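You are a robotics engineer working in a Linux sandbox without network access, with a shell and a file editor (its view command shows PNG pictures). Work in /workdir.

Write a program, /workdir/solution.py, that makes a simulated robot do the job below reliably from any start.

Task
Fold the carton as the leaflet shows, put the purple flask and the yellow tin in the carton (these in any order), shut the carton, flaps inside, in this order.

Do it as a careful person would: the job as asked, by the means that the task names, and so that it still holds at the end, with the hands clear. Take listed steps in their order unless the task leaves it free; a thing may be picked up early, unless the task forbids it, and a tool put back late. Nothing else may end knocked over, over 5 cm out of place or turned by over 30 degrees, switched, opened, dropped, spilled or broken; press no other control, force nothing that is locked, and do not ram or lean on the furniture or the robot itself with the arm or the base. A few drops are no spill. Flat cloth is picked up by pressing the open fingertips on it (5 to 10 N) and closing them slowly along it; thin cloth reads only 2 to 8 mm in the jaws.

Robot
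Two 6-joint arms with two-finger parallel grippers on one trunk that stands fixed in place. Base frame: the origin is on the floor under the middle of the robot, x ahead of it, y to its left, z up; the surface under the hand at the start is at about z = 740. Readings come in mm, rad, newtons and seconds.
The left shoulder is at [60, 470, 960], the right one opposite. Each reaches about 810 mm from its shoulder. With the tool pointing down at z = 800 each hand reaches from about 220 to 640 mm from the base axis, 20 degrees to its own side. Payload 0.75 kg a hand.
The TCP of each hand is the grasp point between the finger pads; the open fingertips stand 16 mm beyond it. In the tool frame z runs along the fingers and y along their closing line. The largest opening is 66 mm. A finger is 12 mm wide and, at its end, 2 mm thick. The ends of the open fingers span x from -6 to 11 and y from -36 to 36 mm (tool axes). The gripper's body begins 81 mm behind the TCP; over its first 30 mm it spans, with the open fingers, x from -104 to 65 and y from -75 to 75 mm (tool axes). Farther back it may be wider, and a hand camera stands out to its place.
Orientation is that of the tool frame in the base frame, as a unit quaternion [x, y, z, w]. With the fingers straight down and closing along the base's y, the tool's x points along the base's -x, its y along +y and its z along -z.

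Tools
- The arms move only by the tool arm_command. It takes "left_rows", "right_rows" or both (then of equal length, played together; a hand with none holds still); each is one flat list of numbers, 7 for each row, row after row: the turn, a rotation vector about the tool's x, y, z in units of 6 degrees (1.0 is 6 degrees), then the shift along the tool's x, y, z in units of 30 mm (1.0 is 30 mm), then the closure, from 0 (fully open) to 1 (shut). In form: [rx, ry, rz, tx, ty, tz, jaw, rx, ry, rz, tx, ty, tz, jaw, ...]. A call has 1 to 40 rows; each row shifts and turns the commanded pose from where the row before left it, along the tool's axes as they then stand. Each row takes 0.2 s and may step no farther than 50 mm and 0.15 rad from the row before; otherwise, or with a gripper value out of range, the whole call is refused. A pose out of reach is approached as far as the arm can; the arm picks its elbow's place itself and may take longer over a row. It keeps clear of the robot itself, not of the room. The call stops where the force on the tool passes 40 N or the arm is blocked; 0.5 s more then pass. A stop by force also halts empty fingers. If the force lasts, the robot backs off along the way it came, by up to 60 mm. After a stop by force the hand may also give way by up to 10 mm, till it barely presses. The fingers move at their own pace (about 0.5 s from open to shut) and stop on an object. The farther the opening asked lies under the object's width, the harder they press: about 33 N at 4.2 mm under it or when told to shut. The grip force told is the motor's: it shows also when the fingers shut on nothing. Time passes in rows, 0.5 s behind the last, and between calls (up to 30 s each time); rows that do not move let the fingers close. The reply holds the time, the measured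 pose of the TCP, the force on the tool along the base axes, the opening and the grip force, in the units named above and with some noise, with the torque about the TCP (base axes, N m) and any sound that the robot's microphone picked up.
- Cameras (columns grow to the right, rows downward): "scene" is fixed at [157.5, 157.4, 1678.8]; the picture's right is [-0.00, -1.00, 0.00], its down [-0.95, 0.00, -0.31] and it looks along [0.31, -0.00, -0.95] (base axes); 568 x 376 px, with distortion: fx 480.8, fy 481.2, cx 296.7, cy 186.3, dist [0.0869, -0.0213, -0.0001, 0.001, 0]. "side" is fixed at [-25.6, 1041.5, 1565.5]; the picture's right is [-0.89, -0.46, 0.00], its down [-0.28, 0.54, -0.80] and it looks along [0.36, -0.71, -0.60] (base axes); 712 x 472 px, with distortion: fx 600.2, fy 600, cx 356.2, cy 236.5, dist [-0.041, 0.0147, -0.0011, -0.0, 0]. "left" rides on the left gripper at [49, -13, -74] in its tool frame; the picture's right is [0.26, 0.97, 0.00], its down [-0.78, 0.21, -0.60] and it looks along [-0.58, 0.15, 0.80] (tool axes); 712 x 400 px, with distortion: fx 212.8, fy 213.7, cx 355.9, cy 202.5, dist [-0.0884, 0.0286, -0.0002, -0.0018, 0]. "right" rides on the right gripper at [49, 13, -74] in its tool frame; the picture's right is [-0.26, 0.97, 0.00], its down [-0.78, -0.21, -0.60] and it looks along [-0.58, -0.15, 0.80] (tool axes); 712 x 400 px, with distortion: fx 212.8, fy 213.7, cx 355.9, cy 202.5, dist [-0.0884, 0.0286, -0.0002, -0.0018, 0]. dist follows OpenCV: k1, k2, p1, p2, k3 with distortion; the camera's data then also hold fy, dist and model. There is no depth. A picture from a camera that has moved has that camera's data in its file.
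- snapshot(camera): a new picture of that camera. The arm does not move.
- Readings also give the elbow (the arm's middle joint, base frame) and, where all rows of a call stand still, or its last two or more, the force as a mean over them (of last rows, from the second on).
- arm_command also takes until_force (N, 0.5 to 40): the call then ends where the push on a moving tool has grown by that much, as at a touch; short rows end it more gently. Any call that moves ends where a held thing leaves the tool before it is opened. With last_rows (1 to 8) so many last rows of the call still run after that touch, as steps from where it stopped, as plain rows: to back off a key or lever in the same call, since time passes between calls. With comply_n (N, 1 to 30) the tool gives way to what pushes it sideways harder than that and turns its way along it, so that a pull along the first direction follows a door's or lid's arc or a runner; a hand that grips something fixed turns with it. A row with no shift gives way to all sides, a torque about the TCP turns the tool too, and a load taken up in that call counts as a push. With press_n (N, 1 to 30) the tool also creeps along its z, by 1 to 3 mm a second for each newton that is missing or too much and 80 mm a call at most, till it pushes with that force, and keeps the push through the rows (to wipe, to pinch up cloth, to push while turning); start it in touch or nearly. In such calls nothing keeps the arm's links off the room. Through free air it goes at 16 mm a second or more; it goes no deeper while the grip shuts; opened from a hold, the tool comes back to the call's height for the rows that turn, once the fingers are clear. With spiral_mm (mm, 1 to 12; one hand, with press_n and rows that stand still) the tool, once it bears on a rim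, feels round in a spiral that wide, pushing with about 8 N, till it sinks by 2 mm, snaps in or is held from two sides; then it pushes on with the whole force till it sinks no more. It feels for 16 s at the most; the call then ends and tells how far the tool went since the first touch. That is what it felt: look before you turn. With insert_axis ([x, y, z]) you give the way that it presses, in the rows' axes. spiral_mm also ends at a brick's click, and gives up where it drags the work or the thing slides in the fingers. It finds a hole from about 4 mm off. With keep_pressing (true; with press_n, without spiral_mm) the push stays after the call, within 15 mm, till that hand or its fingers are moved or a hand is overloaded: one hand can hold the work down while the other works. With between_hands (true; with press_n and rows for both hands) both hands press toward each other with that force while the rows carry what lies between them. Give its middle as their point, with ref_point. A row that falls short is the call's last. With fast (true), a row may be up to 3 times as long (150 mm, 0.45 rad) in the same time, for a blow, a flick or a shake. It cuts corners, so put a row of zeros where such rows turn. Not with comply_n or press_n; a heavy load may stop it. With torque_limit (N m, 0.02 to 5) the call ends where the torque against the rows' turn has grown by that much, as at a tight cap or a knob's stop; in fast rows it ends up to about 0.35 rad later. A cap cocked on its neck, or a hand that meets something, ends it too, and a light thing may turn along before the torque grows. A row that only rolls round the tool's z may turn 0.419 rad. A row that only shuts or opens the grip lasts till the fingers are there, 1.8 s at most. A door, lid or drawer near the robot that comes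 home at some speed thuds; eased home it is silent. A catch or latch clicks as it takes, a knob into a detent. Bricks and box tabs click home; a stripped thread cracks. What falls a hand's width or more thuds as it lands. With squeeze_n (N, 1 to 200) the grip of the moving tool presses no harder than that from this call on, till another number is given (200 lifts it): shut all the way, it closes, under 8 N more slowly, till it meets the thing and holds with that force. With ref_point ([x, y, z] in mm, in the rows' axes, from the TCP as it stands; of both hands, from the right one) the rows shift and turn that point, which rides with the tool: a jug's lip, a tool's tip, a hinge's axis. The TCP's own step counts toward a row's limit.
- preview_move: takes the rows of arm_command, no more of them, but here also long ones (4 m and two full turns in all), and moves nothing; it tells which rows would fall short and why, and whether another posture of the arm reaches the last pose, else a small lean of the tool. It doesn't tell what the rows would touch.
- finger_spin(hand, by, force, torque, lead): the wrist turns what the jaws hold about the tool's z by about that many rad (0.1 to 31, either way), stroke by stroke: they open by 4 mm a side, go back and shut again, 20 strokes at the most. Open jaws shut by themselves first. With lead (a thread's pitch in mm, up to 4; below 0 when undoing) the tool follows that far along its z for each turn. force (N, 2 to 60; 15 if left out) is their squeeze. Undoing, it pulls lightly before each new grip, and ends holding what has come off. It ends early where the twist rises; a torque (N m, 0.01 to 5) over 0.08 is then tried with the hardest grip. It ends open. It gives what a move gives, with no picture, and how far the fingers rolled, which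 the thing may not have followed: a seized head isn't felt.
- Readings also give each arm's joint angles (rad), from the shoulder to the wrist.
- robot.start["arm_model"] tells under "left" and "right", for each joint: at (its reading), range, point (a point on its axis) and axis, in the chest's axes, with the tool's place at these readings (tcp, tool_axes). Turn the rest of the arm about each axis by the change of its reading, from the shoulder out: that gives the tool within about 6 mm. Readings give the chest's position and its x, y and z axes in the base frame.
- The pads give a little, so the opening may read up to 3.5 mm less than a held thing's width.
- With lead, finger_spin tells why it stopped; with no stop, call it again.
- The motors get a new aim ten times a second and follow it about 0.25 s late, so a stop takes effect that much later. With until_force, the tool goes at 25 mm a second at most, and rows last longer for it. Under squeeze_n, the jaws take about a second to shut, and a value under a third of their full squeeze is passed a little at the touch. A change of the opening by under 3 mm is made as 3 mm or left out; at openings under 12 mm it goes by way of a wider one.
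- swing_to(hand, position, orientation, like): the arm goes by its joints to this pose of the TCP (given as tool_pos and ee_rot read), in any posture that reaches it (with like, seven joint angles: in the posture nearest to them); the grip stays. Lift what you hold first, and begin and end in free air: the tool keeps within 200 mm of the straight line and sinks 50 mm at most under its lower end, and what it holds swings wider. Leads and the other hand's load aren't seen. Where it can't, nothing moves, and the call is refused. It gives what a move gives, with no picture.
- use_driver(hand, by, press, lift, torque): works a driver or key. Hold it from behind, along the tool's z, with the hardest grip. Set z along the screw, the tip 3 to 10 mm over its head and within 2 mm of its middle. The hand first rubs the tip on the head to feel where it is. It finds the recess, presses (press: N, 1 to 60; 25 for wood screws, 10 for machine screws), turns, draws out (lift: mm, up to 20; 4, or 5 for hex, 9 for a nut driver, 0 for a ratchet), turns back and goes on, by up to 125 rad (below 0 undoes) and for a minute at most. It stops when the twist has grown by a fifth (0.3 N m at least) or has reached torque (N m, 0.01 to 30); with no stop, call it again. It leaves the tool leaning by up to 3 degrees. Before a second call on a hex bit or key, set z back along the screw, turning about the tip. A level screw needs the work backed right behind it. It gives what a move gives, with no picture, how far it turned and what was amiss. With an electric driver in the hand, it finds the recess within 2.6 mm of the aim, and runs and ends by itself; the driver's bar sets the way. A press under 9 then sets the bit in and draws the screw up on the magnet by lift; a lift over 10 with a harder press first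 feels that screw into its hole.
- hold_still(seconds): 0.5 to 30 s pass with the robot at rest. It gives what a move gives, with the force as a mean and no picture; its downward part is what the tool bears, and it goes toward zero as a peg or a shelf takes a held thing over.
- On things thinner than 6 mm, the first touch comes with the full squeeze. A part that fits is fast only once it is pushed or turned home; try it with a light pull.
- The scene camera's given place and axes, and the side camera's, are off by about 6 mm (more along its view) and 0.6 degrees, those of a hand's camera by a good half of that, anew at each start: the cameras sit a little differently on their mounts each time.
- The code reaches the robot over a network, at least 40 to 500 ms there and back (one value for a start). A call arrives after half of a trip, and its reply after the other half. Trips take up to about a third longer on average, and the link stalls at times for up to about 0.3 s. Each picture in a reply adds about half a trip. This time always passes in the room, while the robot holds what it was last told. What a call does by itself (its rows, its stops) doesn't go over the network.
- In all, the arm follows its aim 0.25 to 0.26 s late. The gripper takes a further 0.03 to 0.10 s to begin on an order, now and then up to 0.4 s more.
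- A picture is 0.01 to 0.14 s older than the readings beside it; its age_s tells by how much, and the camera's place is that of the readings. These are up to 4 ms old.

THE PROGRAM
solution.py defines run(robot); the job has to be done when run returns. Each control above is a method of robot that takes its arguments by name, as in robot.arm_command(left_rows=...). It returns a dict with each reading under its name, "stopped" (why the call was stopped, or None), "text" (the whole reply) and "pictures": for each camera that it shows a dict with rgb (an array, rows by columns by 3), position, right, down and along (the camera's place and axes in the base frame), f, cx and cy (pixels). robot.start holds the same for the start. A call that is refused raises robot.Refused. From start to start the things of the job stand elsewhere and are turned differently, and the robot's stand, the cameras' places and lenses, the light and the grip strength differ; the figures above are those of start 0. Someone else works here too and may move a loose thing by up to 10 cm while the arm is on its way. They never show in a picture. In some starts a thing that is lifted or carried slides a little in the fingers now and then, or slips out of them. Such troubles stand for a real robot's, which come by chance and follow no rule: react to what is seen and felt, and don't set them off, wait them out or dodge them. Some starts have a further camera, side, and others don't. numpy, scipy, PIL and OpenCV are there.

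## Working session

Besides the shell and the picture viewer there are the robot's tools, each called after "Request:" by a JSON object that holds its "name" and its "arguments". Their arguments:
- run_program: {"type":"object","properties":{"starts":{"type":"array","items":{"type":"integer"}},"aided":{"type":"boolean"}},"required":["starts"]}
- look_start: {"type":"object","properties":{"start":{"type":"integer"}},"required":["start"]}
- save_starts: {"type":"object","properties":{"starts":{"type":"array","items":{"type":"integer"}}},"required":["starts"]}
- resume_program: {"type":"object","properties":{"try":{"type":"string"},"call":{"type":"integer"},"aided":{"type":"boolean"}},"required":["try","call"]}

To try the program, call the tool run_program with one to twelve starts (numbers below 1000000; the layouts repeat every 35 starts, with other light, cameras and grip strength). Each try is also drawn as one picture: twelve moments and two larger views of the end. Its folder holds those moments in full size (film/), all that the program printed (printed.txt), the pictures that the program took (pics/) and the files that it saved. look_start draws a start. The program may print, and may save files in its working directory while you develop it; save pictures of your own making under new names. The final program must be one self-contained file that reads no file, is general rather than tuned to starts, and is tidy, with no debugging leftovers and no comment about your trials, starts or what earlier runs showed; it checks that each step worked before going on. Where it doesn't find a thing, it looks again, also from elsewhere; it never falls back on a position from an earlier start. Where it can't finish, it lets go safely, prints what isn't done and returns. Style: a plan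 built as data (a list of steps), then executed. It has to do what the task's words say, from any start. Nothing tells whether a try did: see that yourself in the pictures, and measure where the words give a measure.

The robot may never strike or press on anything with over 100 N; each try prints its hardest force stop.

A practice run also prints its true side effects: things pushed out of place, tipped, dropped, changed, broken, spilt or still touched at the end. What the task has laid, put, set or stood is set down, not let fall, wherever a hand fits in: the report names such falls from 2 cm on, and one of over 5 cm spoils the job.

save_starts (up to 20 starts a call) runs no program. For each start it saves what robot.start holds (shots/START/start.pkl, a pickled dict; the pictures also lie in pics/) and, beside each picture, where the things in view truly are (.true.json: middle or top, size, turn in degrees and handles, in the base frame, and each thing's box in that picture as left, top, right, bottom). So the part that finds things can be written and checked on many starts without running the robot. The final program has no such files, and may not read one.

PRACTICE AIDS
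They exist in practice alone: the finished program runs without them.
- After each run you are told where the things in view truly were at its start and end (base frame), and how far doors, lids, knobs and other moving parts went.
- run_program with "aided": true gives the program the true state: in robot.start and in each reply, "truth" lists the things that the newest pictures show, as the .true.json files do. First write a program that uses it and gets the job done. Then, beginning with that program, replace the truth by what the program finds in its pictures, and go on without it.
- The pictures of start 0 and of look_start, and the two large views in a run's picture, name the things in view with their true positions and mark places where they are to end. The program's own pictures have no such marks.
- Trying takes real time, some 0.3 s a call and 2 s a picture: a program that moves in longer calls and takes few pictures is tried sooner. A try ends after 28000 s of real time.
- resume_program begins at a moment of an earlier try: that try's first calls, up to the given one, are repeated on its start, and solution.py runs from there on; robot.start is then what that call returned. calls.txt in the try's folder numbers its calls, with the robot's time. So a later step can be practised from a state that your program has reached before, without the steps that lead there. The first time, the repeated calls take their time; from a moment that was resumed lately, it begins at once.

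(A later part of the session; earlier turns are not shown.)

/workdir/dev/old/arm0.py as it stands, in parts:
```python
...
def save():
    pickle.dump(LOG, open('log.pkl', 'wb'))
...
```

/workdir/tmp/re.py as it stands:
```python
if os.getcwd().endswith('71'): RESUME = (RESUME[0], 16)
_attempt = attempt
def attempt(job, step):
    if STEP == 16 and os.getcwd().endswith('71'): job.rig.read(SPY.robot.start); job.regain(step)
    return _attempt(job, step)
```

Request:
{"name": "run_program", "arguments": {"starts": [93,105,106,107,108,109,111,113,118,122]}}

```text
start 93: the program ran to its end; ended at 1429 s after 391 calls; force stops 0; side effects: none; picture: runs/109_start93/film.png
truly, at the start (base frame, mm): carton middle [418.0, 136.0, 741.0], turned 33.0 degrees; purple flask middle [586.0, 215.0, 753.0], turned 23.0 degrees; carton inside top [417.0, 138.0, 743.0], turned 33.0 degrees; yellow tin middle [537.0, -52.0, 753.0], turned -170.0 degrees; turntable platter middle [490.0, -680.0, 756.0], turned 90.0 degrees; carton back wall middle [368.0, 215.0, 741.0], turned to -0.0 degrees (shut 90.0, open 0.0); speed knob middle [325.0, -525.0, 750.0], turned 90.0 degrees; carton lid middle [321.0, 289.0, 741.0], turned to -0.0 degrees (shut 90.0, open 0.0); carton left back ear middle [284.0, 160.0, 741.0], turned to 0.0 degrees (shut 90.0, open 0.0); carton left lid wing middle [242.0, 242.0, 741.0], turned to 0.0 degrees (shut 90.0, open 0.0); carton right back ear middle [453.0, 268.0, 741.0], turned to 0.0 degrees (shut 90.0, open 0.0); carton right lid wing middle [396.0, 340.0, 741.0], turned to 0.0 degrees (shut 90.0, open 0.0); carton left side middle [333.0, 82.0, 741.0], turned to 0.0 degrees (shut 90.0, open 0.0); carton right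 side middle [503.0, 191.0, 741.0], turned to 0.0 degrees (shut 90.0, open 0.0); carton lid flap middle [276.0, 360.0, 741.0], turned to 0.0 degrees (shut 90.0, open 0.0); carton front wall middle [468.0, 58.0, 741.0], turned to -0.0 degrees (shut 90.0, open 0.0)
truly, at the end (base frame, mm): carton middle [354.0, -21.0, 741.0], turned 0.0 degrees; purple flask middle [383.0, -14.0, 756.0], turned 0.0 degrees; carton inside top [354.0, -19.0, 743.0], turned 0.0 degrees; yellow tin middle [323.0, 5.0, 756.0], turned -126.0 degrees; speed knob middle [325.0, -525.0, 750.0], turned 90.0 degrees; brass pinion middle [325.0, -360.0, 750.0], turned 90.0 degrees; turntable base middle [489.0, -445.0, 764.0], turned -90.0 degrees; blue gear middle [325.0, -295.0, 750.0], turned 90.0 degrees; orange roller middle [422.0, -290.0, 755.0], turned 180.0 degrees; orange roller middle [476.0, -290.0, 755.0], turned 0.0 degrees; large gear middle [325.0, -215.0, 752.0], turned 90.0 degrees; turntable platter middle [490.0, -680.0, 756.0], turned 90.0 degrees; orange roller middle [534.0, -290.0, 755.0], turned 180.0 degrees; battery cell middle [450.0, -222.0, 752.0], turned -90.0 degrees; parts board middle [505.0, -250.0, 743.0], turned -90.0 degrees; orange roller middle [590.0, -290.0, 755.0], turned 180.0 degrees
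truly, parts that move: carton back wall turns from 90 (shut) to 0 (open) degrees: -0 at the start, -0.5 to 90.7 on the way, 88.3 at the end; carton lid turns from 90 (shut) to 0 (open) degrees: -0 at the start, -0.3 to 93.9 on the way, 93.9 at the end; carton left back ear turns from 90 (shut) to 0 (open) degrees: 0 at the start, -17.1 to 152.4 on the way, 92.5 at the end; carton left lid wing turns from 90 (shut) to 0 (open) degrees: 0 at the start, 0 to 164.4 on the way, 96.4 at the end; carton right back ear turns from 90 (shut) to 0 (open) degrees: 0 at the start, -17.7 to 153.4 on the way, 93.3 at the end; carton right lid wing turns from 90 (shut) to 0 (open) degrees: 0 at the start, 0 to 172 on the way, 101.4 at the end; carton left side turns from 90 (shut) to 0 (open) degrees: 0 at the start, -0.1 to 142.1 on the way, 89.4 at the end; carton right side turns from 90 (shut) to 0 (open) degrees: 0 at the start, 0 to 142.4 on the way, 89.4 at the end
The carton is folded, filled and shut.

start 105: the program ran to its end; ended at 1360 s after 442 calls; force stops 0; side effects: none; picture: runs/109_start105/film.png
truly, at the start (base frame, mm): carton middle [420.0, 178.0, 741.0], turned -11.0 degrees; purple flask middle [596.0, 128.0, 753.0], turned 160.0 degrees; carton inside top [420.0, 179.0, 743.0], turned -11.0 degrees; yellow tin middle [474.0, -46.0, 753.0], turned 18.0 degrees; carton left lid wing middle [366.0, 376.0, 741.0], turned to 0.0 degrees (shut 90.0, open 0.0); carton lid middle [455.0, 356.0, 741.0], turned to 0.0 degrees (shut 90.0, open 0.0); carton back wall middle [438.0, 269.0, 741.0], turned to -0.0 degrees (shut 90.0, open 0.0); carton left back ear middle [339.0, 288.0, 741.0], turned to 0.0 degrees (shut 90.0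, open 0.0); carton lid flap middle [471.0, 438.0, 741.0], turned to 0.0 degrees (shut 90.0, open 0.0); carton right lid wing middle [545.0, 341.0, 741.0], turned to 0.0 degrees (shut 90.0, open 0.0); carton left side middle [321.0, 197.0, 741.0], turned to 0.0 degrees (shut 90.0, open 0.0); carton right back ear middle [536.0, 249.0, 741.0], turned to 0.0 degrees (shut 90.0, open 0.0); carton right side middle [519.0, 158.0, 741.0], turned to 0.0 degrees (shut 90.0, open 0.0); carton inner wall middle [394.0, 43.0, 741.0], turned to 0.0 degrees (shut 90.0, open 0.0); large gear middle [275.0, -215.0, 752.0], turned 90.0 degrees; carton left front ear middle [303.0, 105.0, 741.0], turned to 0.0 degrees (shut 90.0, open 0.0)
truly, at the end (base frame, mm): carton middle [349.0, -27.0, 741.0], turned 1.0 degrees; purple flask middle [381.0, -28.0, 756.0], turned 169.0 degrees; carton inside top [349.0, -25.0, 743.0], turned 1.0 degrees; yellow tin middle [312.0, 8.0, 756.0], turned 46.0 degrees; speed knob middle [275.0, -525.0, 750.0], turned 90.0 degrees; turntable base middle [439.0, -445.0, 764.0], turned -90.0 degrees; brass pinion middle [275.0, -360.0, 750.0], turned 90.0 degrees; orange roller middle [372.0, -290.0, 755.0], turned 180.0 degrees; blue gear middle [275.0, -295.0, 750.0], turned 90.0 degrees; orange roller middle [426.0, -290.0, 755.0], turned 0.0 degrees; orange roller middle [484.0, -290.0, 755.0], turned 180.0 degrees; turntable platter middle [440.0, -680.0, 756.0], turned 90.0 degrees; battery cell middle [400.0, -222.0, 752.0], turned -90.0 degrees; parts board middle [455.0, -250.0, 743.0], turned -90.0 degrees; large gear middle [275.0, -215.0, 752.0], turned 90.0 degrees; orange roller middle [540.0, -290.0, 755.0], turned 180.0 degrees
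truly, parts that move: carton left lid wing turns from 90 (shut) to 0 (open) degrees: 0 at the start, 0 to 165.2 on the way, 96.5 at the end; carton lid turns from 90 (shut) to 0 (open) degrees: 0 at the start, -0.3 to 95.8 on the way, 95.8 at the end; carton back wall turns from 90 (shut) to 0 (open) degrees: -0 at the start, -0.5 to 90.7 on the way, 87 at the end; carton left back ear turns from 90 (shut) to 0 (open) degrees: 0 at the start, -22.9 to 150.5 on the way, 89.3 at the end; carton lid flap turns from 90 (shut) to 0 (open) degrees: 0 at the start, 0 to 104.9 on the way, 83.6 at the end; carton right lid wing turns from 90 (shut) to 0 (open) degrees: 0 at the start, 0 to 172 on the way, 100.8 at the end; carton left side turns from 90 (shut) to 0 (open) degrees: 0 at the start, 0 to 144.1 on the way, 90 at the end; carton right back ear turns from 90 (shut) to 0 (open) degrees: 0 at the start, -24.3 to 150.8 on the way, 89.9 at the end
Trouble with "calibrate the hands and cameras": the left camera sees too little of the blank
Trouble with "calibrate the hands and cameras": the left camera sees too little of the blank
Trouble with "calibrate the hands and cameras": the left camera sees too little of the blank
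The carton is folded, filled and shut.

start 106: the program ran to its end; ended at 1431 s after 421 calls; force stops 1, the hardest at 40 N; side effects: none; picture: runs/109_start106/film.png
truly, at the start (base frame, mm): carton middle [316.0, 5.0, 741.0], turned -34.0 degrees; purple flask middle [518.0, -2.0, 753.0], turned -115.0 degrees; carton inside top [317.0, 6.0, 743.0], turned -34.0 degrees; yellow tin middle [519.0, -137.0, 753.0], turned -158.0 degrees; carton back wall middle [368.0, 82.0, 741.0], turned to -0.0 degrees (shut 90.0, open 0.0); carton left back ear middle [284.0, 137.0, 741.0], turned to 0.0 degrees (shut 90.0, open 0.0); carton lid middle [416.0, 155.0, 741.0], turned to 0.0 degrees (shut 90.0, open 0.0); carton left lid wing middle [342.0, 208.0, 741.0], turned to 0.0 degrees (shut 90.0, open 0.0); carton right front ear middle [347.0, -129.0, 741.0], turned to 0.0 degrees (shut 90.0, open 0.0); battery cell middle [350.0, -322.0, 752.0], turned -90.0 degrees; carton left side middle [232.0, 61.0, 741.0], turned to 0.0 degrees (shut 90.0, open 0.0); carton right back ear middle [450.0, 26.0, 741.0], turned to 0.0 degrees (shut 90.0, open 0.0); battery cell middle [460.0, -322.0, 752.0], turned -90.0 degrees; carton right lid wing middle [494.0, 107.0, 741.0], turned to 0.0 degrees (shut 90.0, open 0.0); carton lid flap middle [463.0, 225.0, 741.0], turned to 0.0 degrees (shut 90.0, open 0.0); parts board middle [405.0, -350.0, 743.0], turned -90.0 degrees
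truly, at the end (base frame, mm): carton middle [361.0, -37.0, 741.0], turned 0.0 degrees; purple flask middle [389.0, -36.0, 756.0], turned 179.0 degrees; carton inside top [361.0, -35.0, 743.0], turned 0.0 degrees; yellow tin middle [323.0, -11.0, 756.0], turned -157.0 degrees; orange roller middle [322.0, -390.0, 755.0], turned 180.0 degrees; orange roller middle [376.0, -390.0, 755.0], turned 0.0 degrees; turntable base middle [389.0, -545.0, 764.0], turned -90.0 degrees; brass pinion middle [225.0, -460.0, 750.0], turned 90.0 degrees; orange roller middle [434.0, -390.0, 755.0], turned 180.0 degrees; blue gear middle [225.0, -395.0, 750.0], turned 90.0 degrees; battery cell middle [350.0, -322.0, 752.0], turned -90.0 degrees; parts board middle [405.0, -350.0, 743.0], turned -90.0 degrees; speed knob middle [225.0, -625.0, 750.0], turned 90.0 degrees; orange roller middle [490.0, -390.0, 755.0], turned 180.0 degrees; purple t-shirt middle [384.0, 659.0, 758.0], its own corners (two of the hem, then the upper outer ends) [[167.0, 773.0, 742.0], [217.0, 477.0, 742.0], [482.0, 414.0, 743.0], [499.0, 803.0, 748.0]], the middle of its top edge [551.0, 667.0, 747.0], 34% lying open; large gear middle [225.0, -315.0, 752.0], turned 90.0 degrees
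truly, parts that move: carton back wall turns from 90 (shut) to 0 (open) degrees: -0 at the start, -0.4 to 90.7 on the way, 88.3 at the end; carton left back ear turns from 90 (shut) to 0 (open) degrees: 0 at the start, -18.9 to 153.8 on the way, 89.4 at the end; carton lid turns from 90 (shut) to 0 (open) degrees: 0 at the start, -0.4 to 94.5 on the way, 94.5 at the end; carton left lid wing turns from 90 (shut) to 0 (open) degrees: 0 at the start, 0 to 167 on the way, 98 at the end; carton right front ear turns from 90 (shut) to 0 (open) degrees: 0 at the start, -18.8 to 152.6 on the way, 89.5 at the end; carton left side turns from 90 (shut) to 0 (open) degrees: 0 at the start, 0 to 142.7 on the way, 89.4 at the end; carton right back ear turns from 90 (shut) to 0 (open) degrees: 0 at the start, -18.7 to 155.2 on the way, 89.7 at the end; carton right lid wing turns from 90 (shut) to 0 (open) degrees: 0 at the start, 0 to 172 on the way, 101.3 at the end
Trouble with "fold up the near side": the left camera does not show the carton
Trouble with "bend the inner wall": a move was cut short: stopped in row 33 (right hand): the force on the tool passed its limit at 40 N (the readings are from after the stop); the commanded pose is now the measured one
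The carton is folded, filled and shut.

start 107: the program ran to its end; ended at 1074 s after 346 calls; force stops 0; side effects: none; picture: runs/109_start107/film.png
truly, at the start (base frame, mm): carton middle [273.0, -9.0, 741.0], turned -6.0 degrees; purple flask middle [495.0, 59.0, 753.0], turned 24.0 degrees; carton inside top [273.0, -7.0, 743.0], turned -6.0 degrees; yellow tin middle [454.0, -102.0, 753.0], turned -42.0 degrees; carton right back ear middle [382.0, 74.0, 741.0], turned to 0.0 degrees (shut 90.0, open 0.0); carton back wall middle [282.0, 84.0, 741.0], turned to -0.0 degrees (shut 90.0, open 0.0); carton right lid wing middle [382.0, 165.0, 741.0], turned to 0.0 degrees (shut 90.0, open 0.0); carton lid middle [291.0, 172.0, 741.0], turned to 0.0 degrees (shut 90.0, open 0.0); battery cell middle [351.0, -322.0, 752.0], turned -90.0 degrees; carton right front ear middle [364.0, -112.0, 741.0], turned to 0.0 degrees (shut 90.0, open 0.0); carton inner wall middle [260.0, -146.0, 741.0], turned to 0.0 degrees (shut 90.0, open 0.0); carton right side middle [373.0, -18.0, 741.0], turned to 0.0 degrees (shut 90.0, open 0.0); battery cell middle [461.0, -322.0, 752.0], turned -90.0 degrees; carton wall top middle [262.0, -124.0, 741.0], turned to 0.0 degrees (shut 90.0, open 0.0); parts board middle [405.0, -350.0, 743.0], turned -90.0 degrees; carton front wall middle [264.0, -101.0, 741.0], turned to -0.0 degrees (shut 90.0, open 0.0)
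truly, at the end (base frame, mm): carton middle [362.0, -41.0, 741.0], turned -1.0 degrees; purple flask middle [394.0, -35.0, 756.0], turned -2.0 degrees; carton inside top [362.0, -40.0, 743.0], turned -1.0 degrees; yellow tin middle [335.0, -12.0, 756.0], turned 0.0 degrees; orange roller middle [322.0, -390.0, 755.0], turned -180.0 degrees; orange roller middle [376.0, -390.0, 755.0], turned 0.0 degrees; turntable base middle [389.0, -545.0, 764.0], turned -90.0 degrees; brass pinion middle [225.0, -460.0, 750.0], turned 90.0 degrees; orange roller middle [434.0, -390.0, 755.0], turned -180.0 degrees; blue gear middle [225.0, -395.0, 750.0], turned 90.0 degrees; battery cell middle [351.0, -322.0, 752.0], turned -90.0 degrees; parts board middle [405.0, -350.0, 743.0], turned -90.0 degrees; orange roller middle [490.0, -390.0, 755.0], turned -180.0 degrees; purple t-shirt middle [384.0, 659.0, 758.0], its own corners (two of the hem, then the upper outer ends) [[167.0, 774.0, 742.0], [217.0, 477.0, 742.0], [482.0, 414.0, 743.0], [499.0, 803.0, 748.0]], the middle of its top edge [551.0, 667.0, 747.0], 34% lying open; large gear middle [225.0, -315.0, 752.0], turned 90.0 degrees; speed knob middle [225.0, -625.0, 750.0], turned 90.0 degrees
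truly, parts that move: carton right back ear turns from 90 (shut) to 0 (open) degrees: 0 at the start, -16.2 to 155.9 on the way, 90.7 at the end; carton back wall turns from 90 (shut) to 0 (open) degrees: -0 at the start, -0.5 to 90.7 on the way, 87.3 at the end; carton right lid wing turns from 90 (shut) to 0 (open) degrees: 0 at the start, 0 to 169.8 on the way, 98.3 at the end; carton lid turns from 90 (shut) to 0 (open) degrees: 0 at the start, -0.3 to 95.1 on the way, 95.1 at the end; carton right front ear turns from 90 (shut) to 0 (open) degrees: 0 at the start, -16.3 to 145.3 on the way, 89.5 at the end; carton inner wall turns from 90 (shut) to 0 (open) degrees: 0 at the start, -1 to 98.9 on the way, 91.4 at the end; carton right side turns from 90 (shut) to 0 (open) degrees: 0 at the start, 0 to 141.8 on the way, 89.5 at the end; carton wall top turns from 90 (shut) to 0 (open) degrees: 0 at the start, -0.1 to 111.7 on the way, 87.5 at the end
Trouble with "make room for folding": the yellow tin is not in the fingers
The carton is folded, filled and shut.

start 108: the program ran to its end; ended at 1244 s after 361 calls; force stops 0; side effects: none; picture: runs/109_start108/film.png
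truly, at the start (base frame, mm): carton middle [315.0, -132.0, 741.0], turned 5.0 degrees; purple flask middle [508.0, 47.0, 753.0], turned -54.0 degrees; carton inside top [315.0, -130.0, 743.0], turned 5.0 degrees; yellow tin middle [510.0, -106.0, 753.0], turned 103.0 degrees; carton right lid wing middle [391.0, 59.0, 741.0], turned to 0.0 degrees (shut 90.0, open 0.0); carton lid middle [300.0, 48.0, 741.0], turned to 0.0 degrees (shut 90.0, open 0.0); carton right back ear middle [408.0, -32.0, 741.0], turned to 0.0 degrees (shut 90.0, open 0.0); carton back wall middle [307.0, -39.0, 741.0], turned to -0.0 degrees (shut 90.0, open 0.0); carton lid flap middle [293.0, 132.0, 741.0], turned to 0.0 degrees (shut 90.0, open 0.0); carton right front ear middle [423.0, -218.0, 741.0], turned to 0.0 degrees (shut 90.0, open 0.0); carton wall top middle [325.0, -247.0, 741.0], turned to 0.0 degrees (shut 90.0, open 0.0); carton inner wall middle [327.0, -269.0, 741.0], turned to 0.0 degrees (shut 90.0, open 0.0); carton front wall middle [323.0, -225.0, 741.0], turned to -0.0 degrees (shut 90.0, open 0.0); carton left lid wing middle [209.0, 43.0, 741.0], turned to 0.0 degrees (shut 90.0, open 0.0); battery cell middle [350.0, -372.0, 752.0], turned -90.0 degrees; battery cell middle [460.0, -372.0, 752.0], turned -90.0 degrees
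truly, at the end (base frame, mm): carton middle [361.0, -33.0, 741.0], turned -1.0 degrees; purple flask middle [390.0, -36.0, 756.0], turned -2.0 degrees; carton inside top [361.0, -32.0, 743.0], turned -1.0 degrees; yellow tin middle [335.0, -5.0, 756.0], turned 117.0 degrees; orange roller middle [322.0, -440.0, 755.0], turned 180.0 degrees; orange roller middle [376.0, -440.0, 755.0], turned 0.0 degrees; battery cell middle [350.0, -372.0, 752.0], turned -90.0 degrees; orange roller middle [434.0, -440.0, 755.0], turned 180.0 degrees; parts board middle [405.0, -400.0, 743.0], turned -90.0 degrees; blue gear middle [225.0, -445.0, 750.0], turned 90.0 degrees; brass pinion middle [225.0, -510.0, 750.0], turned 90.0 degrees; purple t-shirt middle [384.0, 609.0, 758.0], its own corners (two of the hem, then the upper outer ends) [[167.0, 723.0, 742.0], [217.0, 427.0, 742.0], [482.0, 364.0, 743.0], [499.0, 753.0, 748.0]], the middle of its top edge [551.0, 617.0, 747.0], 34% lying open; turntable base middle [389.0, -595.0, 764.0], turned -90.0 degrees; large gear middle [225.0, -365.0, 752.0], turned 90.0 degrees; orange roller middle [490.0, -440.0, 755.0], turned 180.0 degrees; battery cell middle [460.0, -372.0, 752.0], turned -90.0 degrees
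truly, parts that move: carton right lid wing turns from 90 (shut) to 0 (open) degrees: 0 at the start, 0 to 172 on the way, 101.3 at the end; carton lid turns from 90 (shut) to 0 (open) degrees: 0 at the start, -0.3 to 93.4 on the way, 93.4 at the end; carton right back ear turns from 90 (shut) to 0 (open) degrees: 0 at the start, -16.1 to 159.7 on the way, 94.8 at the end; carton back wall turns from 90 (shut) to 0 (open) degrees: -0 at the start, -0.5 to 90.7 on the way, 89.3 at the end; carton lid flap turns from 90 (shut) to 0 (open) degrees: 0 at the start, 0 to 122.6 on the way, 86.7 at the end; carton right front ear turns from 90 (shut) to 0 (open) degrees: 0 at the start, -16.1 to 149.8 on the way, 89.5 at the end; carton wall top turns from 90 (shut) to 0 (open) degrees: 0 at the start, -0.2 to 110.5 on the way, 81.1 at the end; carton inner wall turns from 90 (shut) to 0 (open) degrees: 0 at the start, -1 to 108 on the way, 97.7 at the end
The carton is folded, filled and shut.

start 109: the program ran to its end; ended at 1148 s after 351 calls; force stops 0; side effects: none; picture: runs/109_start109/film.png
truly, at the start (base frame, mm): carton middle [344.0, -38.0, 741.0], turned 7.0 degrees; purple flask middle [524.0, 21.0, 753.0], turned 123.0 degrees; carton inside top [344.0, -36.0, 743.0], turned 7.0 degrees; yellow tin middle [525.0, -186.0, 753.0], turned -146.0 degrees; carton lid middle [324.0, 142.0, 741.0], turned to 0.0 degrees (shut 90.0, open 0.0); carton back wall middle [334.0, 55.0, 741.0], turned to -0.0 degrees (shut 90.0, open 0.0); carton right lid wing middle [414.0, 155.0, 741.0], turned to 0.0 degrees (shut 90.0, open 0.0); carton left lid wing middle [233.0, 135.0, 741.0], turned to 0.0 degrees (shut 90.0, open 0.0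); carton lid flap middle [314.0, 225.0, 741.0], turned to 0.0 degrees (shut 90.0, open 0.0); carton right back ear middle [433.0, 66.0, 741.0], turned to 0.0 degrees (shut 90.0, open 0.0); carton left back ear middle [234.0, 43.0, 741.0], turned to 0.0 degrees (shut 90.0, open 0.0); carton right side middle [444.0, -26.0, 741.0], turned to 0.0 degrees (shut 90.0, open 0.0); carton left side middle [244.0, -49.0, 741.0], turned to 0.0 degrees (shut 90.0, open 0.0); carton inner wall middle [360.0, -174.0, 741.0], turned to 0.0 degrees (shut 90.0, open 0.0); carton wall top middle [357.0, -153.0, 741.0], turned to 0.0 degrees (shut 90.0, open 0.0); carton front wall middle [355.0, -130.0, 741.0], turned to -0.0 degrees (shut 90.0, open 0.0)
truly, at the end (base frame, mm): carton middle [366.0, -34.0, 741.0], turned 1.0 degrees; purple flask middle [399.0, -48.0, 756.0], turned -170.0 degrees; carton inside top [366.0, -32.0, 743.0], turned 1.0 degrees; yellow tin middle [339.0, -7.0, 756.0], turned -146.0 degrees; orange roller middle [322.0, -440.0, 755.0], turned -180.0 degrees; orange roller middle [376.0, -440.0, 755.0], turned 0.0 degrees; battery cell middle [351.0, -372.0, 752.0], turned -90.0 degrees; orange roller middle [434.0, -440.0, 755.0], turned -180.0 degrees; blue gear middle [225.0, -445.0, 750.0], turned 90.0 degrees; parts board middle [405.0, -400.0, 743.0], turned -90.0 degrees; brass pinion middle [225.0, -510.0, 750.0], turned 90.0 degrees; purple t-shirt middle [384.0, 609.0, 758.0], its own corners (two of the hem, then the upper outer ends) [[167.0, 724.0, 742.0], [217.0, 427.0, 742.0], [482.0, 364.0, 743.0], [499.0, 753.0, 748.0]], the middle of its top edge [551.0, 617.0, 747.0], 34% lying open; turntable base middle [389.0, -595.0, 764.0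], turned -90.0 degrees; large gear middle [225.0, -365.0, 752.0], turned 90.0 degrees; orange roller middle [490.0, -440.0, 755.0], turned -180.0 degrees; battery cell middle [461.0, -372.0, 752.0], turned -90.0 degrees
truly, parts that move: carton lid turns from 90 (shut) to 0 (open) degrees: 0 at the start, -0.4 to 94.8 on the way, 94.8 at the end; carton back wall turns from 90 (shut) to 0 (open) degrees: -0 at the start, -0.4 to 90.7 on the way, 87.9 at the end; carton right lid wing turns from 90 (shut) to 0 (open) degrees: 0 at the start, 0 to 172 on the way, 100.7 at the end; carton left lid wing turns from 90 (shut) to 0 (open) degrees: 0 at the start, 0 to 162.8 on the way, 95.3 at the end; carton lid flap turns from 90 (shut) to 0 (open) degrees: 0 at the start, 0 to 114.3 on the way, 84.9 at the end; carton right back ear turns from 90 (shut) to 0 (open) degrees: 0 at the start, -19.2 to 155.9 on the way, 91.3 at the end; carton left back ear turns from 90 (shut) to 0 (open) degrees: 0 at the start, -18.2 to 146.1 on the way, 89.6 at the end; carton right side turns from 90 (shut) to 0 (open) degrees: 0 at the start, 0 to 142.9 on the way, 89.5 at the end
Trouble with "put the purple flask in the carton, beside the tin": the purple flask is not in the fingers
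The carton is folded, filled and shut.

start 111: the program ran to its end; ended at 1377 s after 448 calls; force stops 0; side effects: none; picture: runs/109_start111/film.png
truly, at the start (base frame, mm): carton middle [324.0, -52.0, 741.0], turned -14.0 degrees; purple flask middle [554.0, -144.0, 753.0], turned -160.0 degrees; carton inside top [324.0, -50.0, 743.0], turned -14.0 degrees; yellow tin middle [520.0, 12.0, 753.0], turned -157.0 degrees; carton left back ear middle [248.0, 62.0, 741.0], turned to 0.0 degrees (shut 90.0, open 0.0); carton back wall middle [346.0, 39.0, 741.0], turned to -0.0 degrees (shut 90.0, open 0.0); carton left lid wing middle [279.0, 148.0, 741.0], turned to 0.0 degrees (shut 90.0, open 0.0); carton lid middle [367.0, 124.0, 741.0], turned to 0.0 degrees (shut 90.0, open 0.0); carton left side middle [226.0, -28.0, 741.0], turned to 0.0 degrees (shut 90.0, open 0.0); battery cell middle [401.0, -322.0, 752.0], turned -90.0 degrees; carton inner wall middle [291.0, -186.0, 741.0], turned to 0.0 degrees (shut 90.0, open 0.0); carton right front ear middle [399.0, -167.0, 741.0], turned to 0.0 degrees (shut 90.0, open 0.0); carton wall top middle [296.0, -164.0, 741.0], turned to 0.0 degrees (shut 90.0, open 0.0); large gear middle [275.0, -315.0, 752.0], turned 90.0 degrees; carton front wall middle [301.0, -142.0, 741.0], turned to -0.0 degrees (shut 90.0, open 0.0); carton lid flap middle [386.0, 205.0, 741.0], turned to 0.0 degrees (shut 90.0, open 0.0)
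truly, at the end (base frame, mm): carton middle [375.0, -34.0, 741.0], turned 1.0 degrees; purple flask middle [408.0, -47.0, 756.0], turned -173.0 degrees; carton inside top [375.0, -32.0, 743.0], turned 1.0 degrees; yellow tin middle [342.0, -7.0, 756.0], turned -158.0 degrees; brass pinion middle [275.0, -460.0, 750.0], turned 90.0 degrees; orange roller middle [372.0, -390.0, 755.0], turned -180.0 degrees; blue gear middle [275.0, -395.0, 750.0], turned 90.0 degrees; orange roller middle [426.0, -390.0, 755.0], turned 0.0 degrees; turntable base middle [439.0, -545.0, 764.0], turned -90.0 degrees; battery cell middle [401.0, -322.0, 752.0], turned -90.0 degrees; orange roller middle [484.0, -390.0, 755.0], turned -180.0 degrees; speed knob middle [275.0, -625.0, 750.0], turned 90.0 degrees; large gear middle [275.0, -315.0, 752.0], turned 90.0 degrees; parts board middle [455.0, -350.0, 743.0], turned -90.0 degrees; orange roller middle [540.0, -390.0, 755.0], turned -180.0 degrees; purple t-shirt middle [434.0, 659.0, 758.0], its own corners (two of the hem, then the upper outer ends) [[217.0, 774.0, 742.0], [267.0, 477.0, 742.0], [532.0, 414.0, 743.0], [549.0, 803.0, 748.0]], the middle of its top edge [601.0, 667.0, 747.0], 34% lying open
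truly, parts that move: carton left back ear turns from 90 (shut) to 0 (open) degrees: 0 at the start, -19.4 to 154 on the way, 89.4 at the end; carton back wall turns from 90 (shut) to 0 (open) degrees: -0 at the start, -0.5 to 90.7 on the way, 86.9 at the end; carton left lid wing turns from 90 (shut) to 0 (open) degrees: 0 at the start, 0 to 163.6 on the way, 95.7 at the end; carton lid turns from 90 (shut) to 0 (open) degrees: 0 at the start, -0.8 to 95.1 on the way, 95.1 at the end; carton left side turns from 90 (shut) to 0 (open) degrees: 0 at the start, 0 to 142.9 on the way, 89.5 at the end; carton inner wall turns from 90 (shut) to 0 (open) degrees: 0 at the start, -1.2 to 108.5 on the way, 92.3 at the end; carton right front ear turns from 90 (shut) to 0 (open) degrees: 0 at the start, -21.4 to 148.5 on the way, 89.5 at the end; carton wall top turns from 90 (shut) to 0 (open) degrees: 0 at the start, -0.3 to 114.7 on the way, 86.9 at the end
Trouble with "fold the lid's far wing": the far wing rests at 14 degrees
Trouble with "fold the lid's far wing": the edge of the far wing does not come up
The carton is folded, filled and shut.

start 113: the program ran to its end; ended at 1215 s after 366 calls; force stops 0; side effects: none; picture: runs/109_start113/film.png
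truly, at the start (base frame, mm): carton middle [404.0, 112.0, 741.0], turned 21.0 degrees; purple flask middle [593.0, 190.0, 753.0], turned 150.0 degrees; carton inside top [404.0, 114.0, 743.0], turned 21.0 degrees; yellow tin middle [600.0, -29.0, 753.0], turned 39.0 degrees; carton right lid wing middle [425.0, 316.0, 741.0], turned to 0.0 degrees (shut 90.0, open 0.0); carton right back ear middle [466.0, 234.0, 741.0], turned to 0.0 degrees (shut 90.0, open 0.0); carton lid middle [341.0, 282.0, 741.0], turned to -0.0 degrees (shut 90.0, open 0.0); carton back wall middle [372.0, 200.0, 741.0], turned to -0.0 degrees (shut 90.0, open 0.0); carton lid flap middle [312.0, 360.0, 741.0], turned to 0.0 degrees (shut 90.0, open 0.0); turntable platter middle [490.0, -680.0, 756.0], turned 90.0 degrees; carton right side middle [499.0, 147.0, 741.0], turned to 0.0 degrees (shut 90.0, open 0.0); speed knob middle [325.0, -525.0, 750.0], turned 90.0 degrees; carton left lid wing middle [255.0, 252.0, 741.0], turned to 0.0 degrees (shut 90.0, open 0.0); carton left back ear middle [278.0, 164.0, 741.0], turned to 0.0 degrees (shut 90.0, open 0.0); carton left side middle [310.0, 77.0, 741.0], turned to 0.0 degrees (shut 90.0, open 0.0); carton right front ear middle [532.0, 59.0, 741.0], turned to 0.0 degrees (shut 90.0, open 0.0)
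truly, at the end (base frame, mm): carton middle [368.0, -35.0, 741.0], turned 1.0 degrees; purple flask middle [395.0, -38.0, 756.0], turned 174.0 degrees; carton inside top [368.0, -33.0, 743.0], turned 1.0 degrees; yellow tin middle [327.0, -9.0, 756.0], turned 116.0 degrees; speed knob middle [325.0, -525.0, 750.0], turned 90.0 degrees; brass pinion middle [325.0, -360.0, 750.0], turned 90.0 degrees; turntable base middle [489.0, -445.0, 764.0], turned -90.0 degrees; blue gear middle [325.0, -295.0, 750.0], turned 90.0 degrees; orange roller middle [422.0, -290.0, 755.0], turned -180.0 degrees; orange roller middle [476.0, -290.0, 755.0], turned 0.0 degrees; large gear middle [325.0, -215.0, 752.0], turned 90.0 degrees; turntable platter middle [490.0, -680.0, 756.0], turned 90.0 degrees; orange roller middle [534.0, -290.0, 755.0], turned -180.0 degrees; battery cell middle [450.0, -222.0, 752.0], turned -90.0 degrees; parts board middle [505.0, -250.0, 743.0], turned -90.0 degrees; purple t-shirt middle [484.0, 759.0, 758.0], its own corners (two of the hem, then the upper outer ends) [[267.0, 874.0, 742.0], [317.0, 577.0, 742.0], [582.0, 514.0, 743.0], [599.0, 903.0, 748.0]], the middle of its top edge [651.0, 767.0, 747.0], 34% lying open
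truly, parts that move: carton right lid wing turns from 90 (shut) to 0 (open) degrees: 0 at the start, 0 to 172 on the way, 100.7 at the end; carton right back ear turns from 90 (shut) to 0 (open) degrees: 0 at the start, -15.8 to 151.8 on the way, 93.5 at the end; carton lid turns from 90 (shut) to 0 (open) degrees: -0 at the start, -0.6 to 94.1 on the way, 94.1 at the end; carton back wall turns from 90 (shut) to 0 (open) degrees: -0 at the start, -0.4 to 90.7 on the way, 88.6 at the end; carton lid flap turns from 90 (shut) to 0 (open) degrees: 0 at the start, 0 to 117.4 on the way, 85.5 at the end; carton right side turns from 90 (shut) to 0 (open) degrees: 0 at the start, 0 to 141.7 on the way, 89.5 at the end; carton left lid wing turns from 90 (shut) to 0 (open) degrees: 0 at the start, 0 to 157.3 on the way, 91.4 at the end; carton left back ear turns from 90 (shut) to 0 (open) degrees: 0 at the start, -14.8 to 157.1 on the way, 92.2 at the end
The carton is folded, filled and shut.

start 118: the program ran to its end; ended at 1135 s after 349 calls; force stops 0; side effects: none; picture: runs/109_start118/film.png
truly, at the start (base frame, mm): carton middle [298.0, -48.0, 741.0], turned 6.0 degrees; purple flask middle [490.0, 155.0, 753.0], turned 147.0 degrees; carton inside top [298.0, -46.0, 743.0], turned 6.0 degrees; yellow tin middle [498.0, -147.0, 753.0], turned -19.0 degrees; carton right lid wing middle [370.0, 144.0, 741.0], turned to 0.0 degrees (shut 90.0, open 0.0); carton right back ear middle [388.0, 54.0, 741.0], turned to 0.0 degrees (shut 90.0, open 0.0); carton lid middle [280.0, 132.0, 741.0], turned to 0.0 degrees (shut 90.0, open 0.0); carton lid flap middle [271.0, 216.0, 741.0], turned to 0.0 degrees (shut 90.0, open 0.0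); carton back wall middle [289.0, 45.0, 741.0], turned to -0.0 degrees (shut 90.0, open 0.0); carton right side middle [398.0, -38.0, 741.0], turned to 0.0 degrees (shut 90.0, open 0.0); carton left lid wing middle [189.0, 126.0, 741.0], turned to 0.0 degrees (shut 90.0, open 0.0); carton left back ear middle [189.0, 34.0, 741.0], turned to 0.0 degrees (shut 90.0, open 0.0); carton inner wall middle [312.0, -185.0, 741.0], turned to 0.0 degrees (shut 90.0, open 0.0); carton wall top middle [310.0, -163.0, 741.0], turned to 0.0 degrees (shut 90.0, open 0.0); leaflet middle [676.0, 8.0, 873.0], turned -97.0 degrees; carton front wall middle [307.0, -141.0, 741.0], turned to -0.0 degrees (shut 90.0, open 0.0)
truly, at the end (base frame, mm): carton middle [372.0, -39.0, 741.0], turned 0.0 degrees; purple flask middle [397.0, -39.0, 756.0], turned 5.0 degrees; carton inside top [372.0, -37.0, 743.0], turned 0.0 degrees; yellow tin middle [333.0, -11.0, 756.0], turned -28.0 degrees; orange roller middle [322.0, -440.0, 755.0], turned -180.0 degrees; orange roller middle [376.0, -440.0, 755.0], turned 0.0 degrees; orange roller middle [434.0, -440.0, 755.0], turned -180.0 degrees; battery cell middle [351.0, -372.0, 752.0], turned -90.0 degrees; brass pinion middle [225.0, -510.0, 750.0], turned 90.0 degrees; blue gear middle [225.0, -445.0, 750.0], turned 90.0 degrees; parts board middle [405.0, -400.0, 743.0], turned -90.0 degrees; turntable base middle [389.0, -595.0, 764.0], turned -90.0 degrees; purple t-shirt middle [384.0, 609.0, 758.0], its own corners (two of the hem, then the upper outer ends) [[167.0, 724.0, 742.0], [217.0, 427.0, 742.0], [482.0, 364.0, 743.0], [499.0, 753.0, 748.0]], the middle of its top edge [551.0, 617.0, 747.0], 34% lying open; large gear middle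 [225.0, -365.0, 752.0], turned 90.0 degrees; orange roller middle [490.0, -440.0, 755.0], turned -180.0 degrees; battery cell middle [461.0, -372.0, 752.0], turned -90.0 degrees
truly, parts that move: carton right lid wing turns from 90 (shut) to 0 (open) degrees: 0 at the start, 0 to 172 on the way, 100.9 at the end; carton right back ear turns from 90 (shut) to 0 (open) degrees: 0 at the start, -15.7 to 153.5 on the way, 92.5 at the end; carton lid turns from 90 (shut) to 0 (open) degrees: 0 at the start, -0.6 to 94.1 on the way, 94.1 at the end; carton lid flap turns from 90 (shut) to 0 (open) degrees: 0 at the start, 0 to 118 on the way, 85.2 at the end; carton back wall turns from 90 (shut) to 0 (open) degrees: -0 at the start, -0.4 to 90.7 on the way, 88.1 at the end; carton right side turns from 90 (shut) to 0 (open) degrees: 0 at the start, 0 to 141.6 on the way, 89.4 at the end; carton left lid wing turns from 90 (shut) to 0 (open) degrees: 0 at the start, 0 to 167.9 on the way, 97 at the end; carton left back ear turns from 90 (shut) to 0 (open) degrees: 0 at the start, -19.4 to 156.3 on the way, 92.5 at the end
Trouble with "make room for folding": the purple flask is not in the fingers
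The carton is folded, filled and shut.

start 122: the program ran to its end; ended at 1141 s after 353 calls; force stops 0; side effects: none; picture: runs/109_start122/film.png
truly, at the start (base frame, mm): carton middle [344.0, 109.0, 741.0], turned 33.0 degrees; purple flask middle [544.0, 219.0, 753.0], turned -83.0 degrees; carton inside top [343.0, 110.0, 743.0], turned 33.0 degrees; yellow tin middle [527.0, -5.0, 753.0], turned -14.0 degrees; carton right back ear middle [377.0, 241.0, 741.0], turned to 0.0 degrees (shut 90.0, open 0.0); carton right side middle [428.0, 164.0, 741.0], turned to 0.0 degrees (shut 90.0, open 0.0); carton right lid wing middle [319.0, 312.0, 741.0], turned to 0.0 degrees (shut 90.0, open 0.0); carton left front ear middle [312.0, -25.0, 741.0], turned to 0.0 degrees (shut 90.0, open 0.0); carton inner wall middle [420.0, -6.0, 741.0], turned to 0.0 degrees (shut 90.0, open 0.0); carton wall top middle [408.0, 12.0, 741.0], turned to 0.0 degrees (shut 90.0, open 0.0); carton front wall middle [395.0, 31.0, 741.0], turned to -0.0 degrees (shut 90.0, open 0.0); carton back wall middle [293.0, 187.0, 741.0], turned to -0.0 degrees (shut 90.0, open 0.0); carton left side middle [260.0, 53.0, 741.0], turned to 0.0 degrees (shut 90.0, open 0.0); carton right front ear middle [480.0, 85.0, 741.0], turned to 0.0 degrees (shut 90.0, open 0.0); carton lid middle [245.0, 260.0, 741.0], turned to -0.0 degrees (shut 90.0, open 0.0); battery cell middle [400.0, -222.0, 752.0], turned -90.0 degrees
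truly, at the end (base frame, mm): carton middle [363.0, -31.0, 741.0], turned 0.0 degrees; purple flask middle [397.0, -36.0, 756.0], turned -180.0 degrees; carton inside top [363.0, -30.0, 743.0], turned 0.0 degrees; yellow tin middle [324.0, -1.0, 756.0], turned 28.0 degrees; speed knob middle [275.0, -525.0, 750.0], turned 90.0 degrees; turntable base middle [439.0, -445.0, 764.0], turned -90.0 degrees; brass pinion middle [275.0, -360.0, 750.0], turned 90.0 degrees; orange roller middle [372.0, -290.0, 755.0], turned 180.0 degrees; blue gear middle [275.0, -295.0, 750.0], turned 90.0 degrees; orange roller middle [426.0, -290.0, 755.0], turned 0.0 degrees; turntable platter middle [440.0, -680.0, 756.0], turned 90.0 degrees; orange roller middle [484.0, -290.0, 755.0], turned 180.0 degrees; battery cell middle [400.0, -222.0, 752.0], turned -90.0 degrees; parts board middle [455.0, -250.0, 743.0], turned -90.0 degrees; large gear middle [275.0, -215.0, 752.0], turned 90.0 degrees; orange roller middle [540.0, -290.0, 755.0], turned 180.0 degrees
truly, parts that move: carton right back ear turns from 90 (shut) to 0 (open) degrees: 0 at the start, -15.8 to 155.7 on the way, 90.1 at the end; carton right side turns from 90 (shut) to 0 (open) degrees: 0 at the start, 0 to 141.6 on the way, 89.2 at the end; carton right lid wing turns from 90 (shut) to 0 (open) degrees: 0 at the start, 0 to 172 on the way, 101 at the end; carton left front ear turns from 90 (shut) to 0 (open) degrees: 0 at the start, -17.1 to 154.8 on the way, 89.5 at the end; carton inner wall turns from 90 (shut) to 0 (open) degrees: 0 at the start, -1 to 109.4 on the way, 96.4 at the end; carton wall top turns from 90 (shut) to 0 (open) degrees: 0 at the start, -0.1 to 112.5 on the way, 82.5 at the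 end; carton front wall turns from 90 (shut) to 0 (open) degrees: -0 at the start, -0.1 to 91.4 on the way, 89.2 at the end; carton back wall turns from 90 (shut) to 0 (open) degrees: -0 at the start, -0.5 to 90.7 on the way, 89.5 at the end
The carton is folded, filled and shut.
```

```bash
cd /workdir; cmp solution.py runs/109_start93/solution.py && echo same; python3 - <<'E'
from PIL import Image,ImageDraw
import glob
S=[93,105,106,107,108,109,111,113,118,122]
m=Image.new('RGB',(360*4,240*5))
for i,s in enumerate(S):
    f=sorted(glob.glob(f'/workdir/runs/109_start{s}/pics/*.png'))[-1]
    a=Image.open(f).convert('RGB').crop((130,0,580,300)).resize((360,240));ImageDraw.Draw(a).text((4,4),f'{s} {f[-13:]}',fill=(255,0,0))
    b=Image.open(sorted(glob.glob(f'/workdir/runs/109_start{s}/film/*.png'))[-1]).convert('RGB').resize((360,240))
    m.paste(a,(i%2*720,i//2*240));m.paste(b,(i%2*720+360,i//2*240))
m.save('/workdir/tmp/s.png')
E
```

```text
same
```

View /workdir/tmp/s.png

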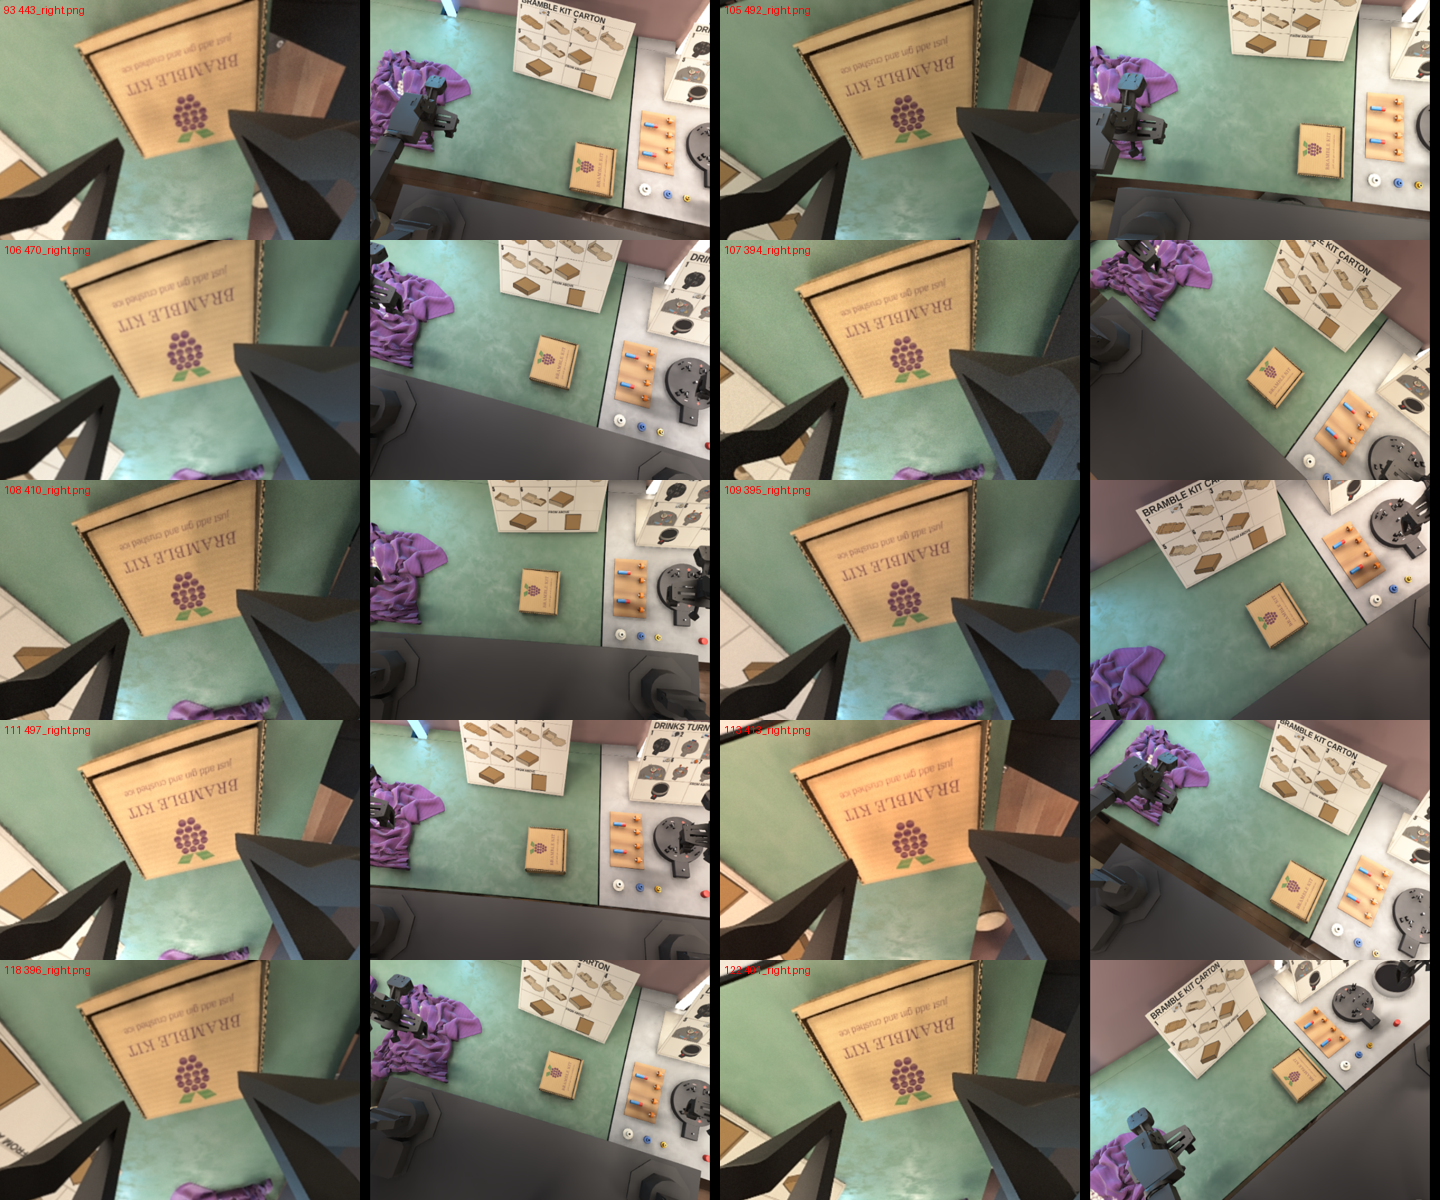

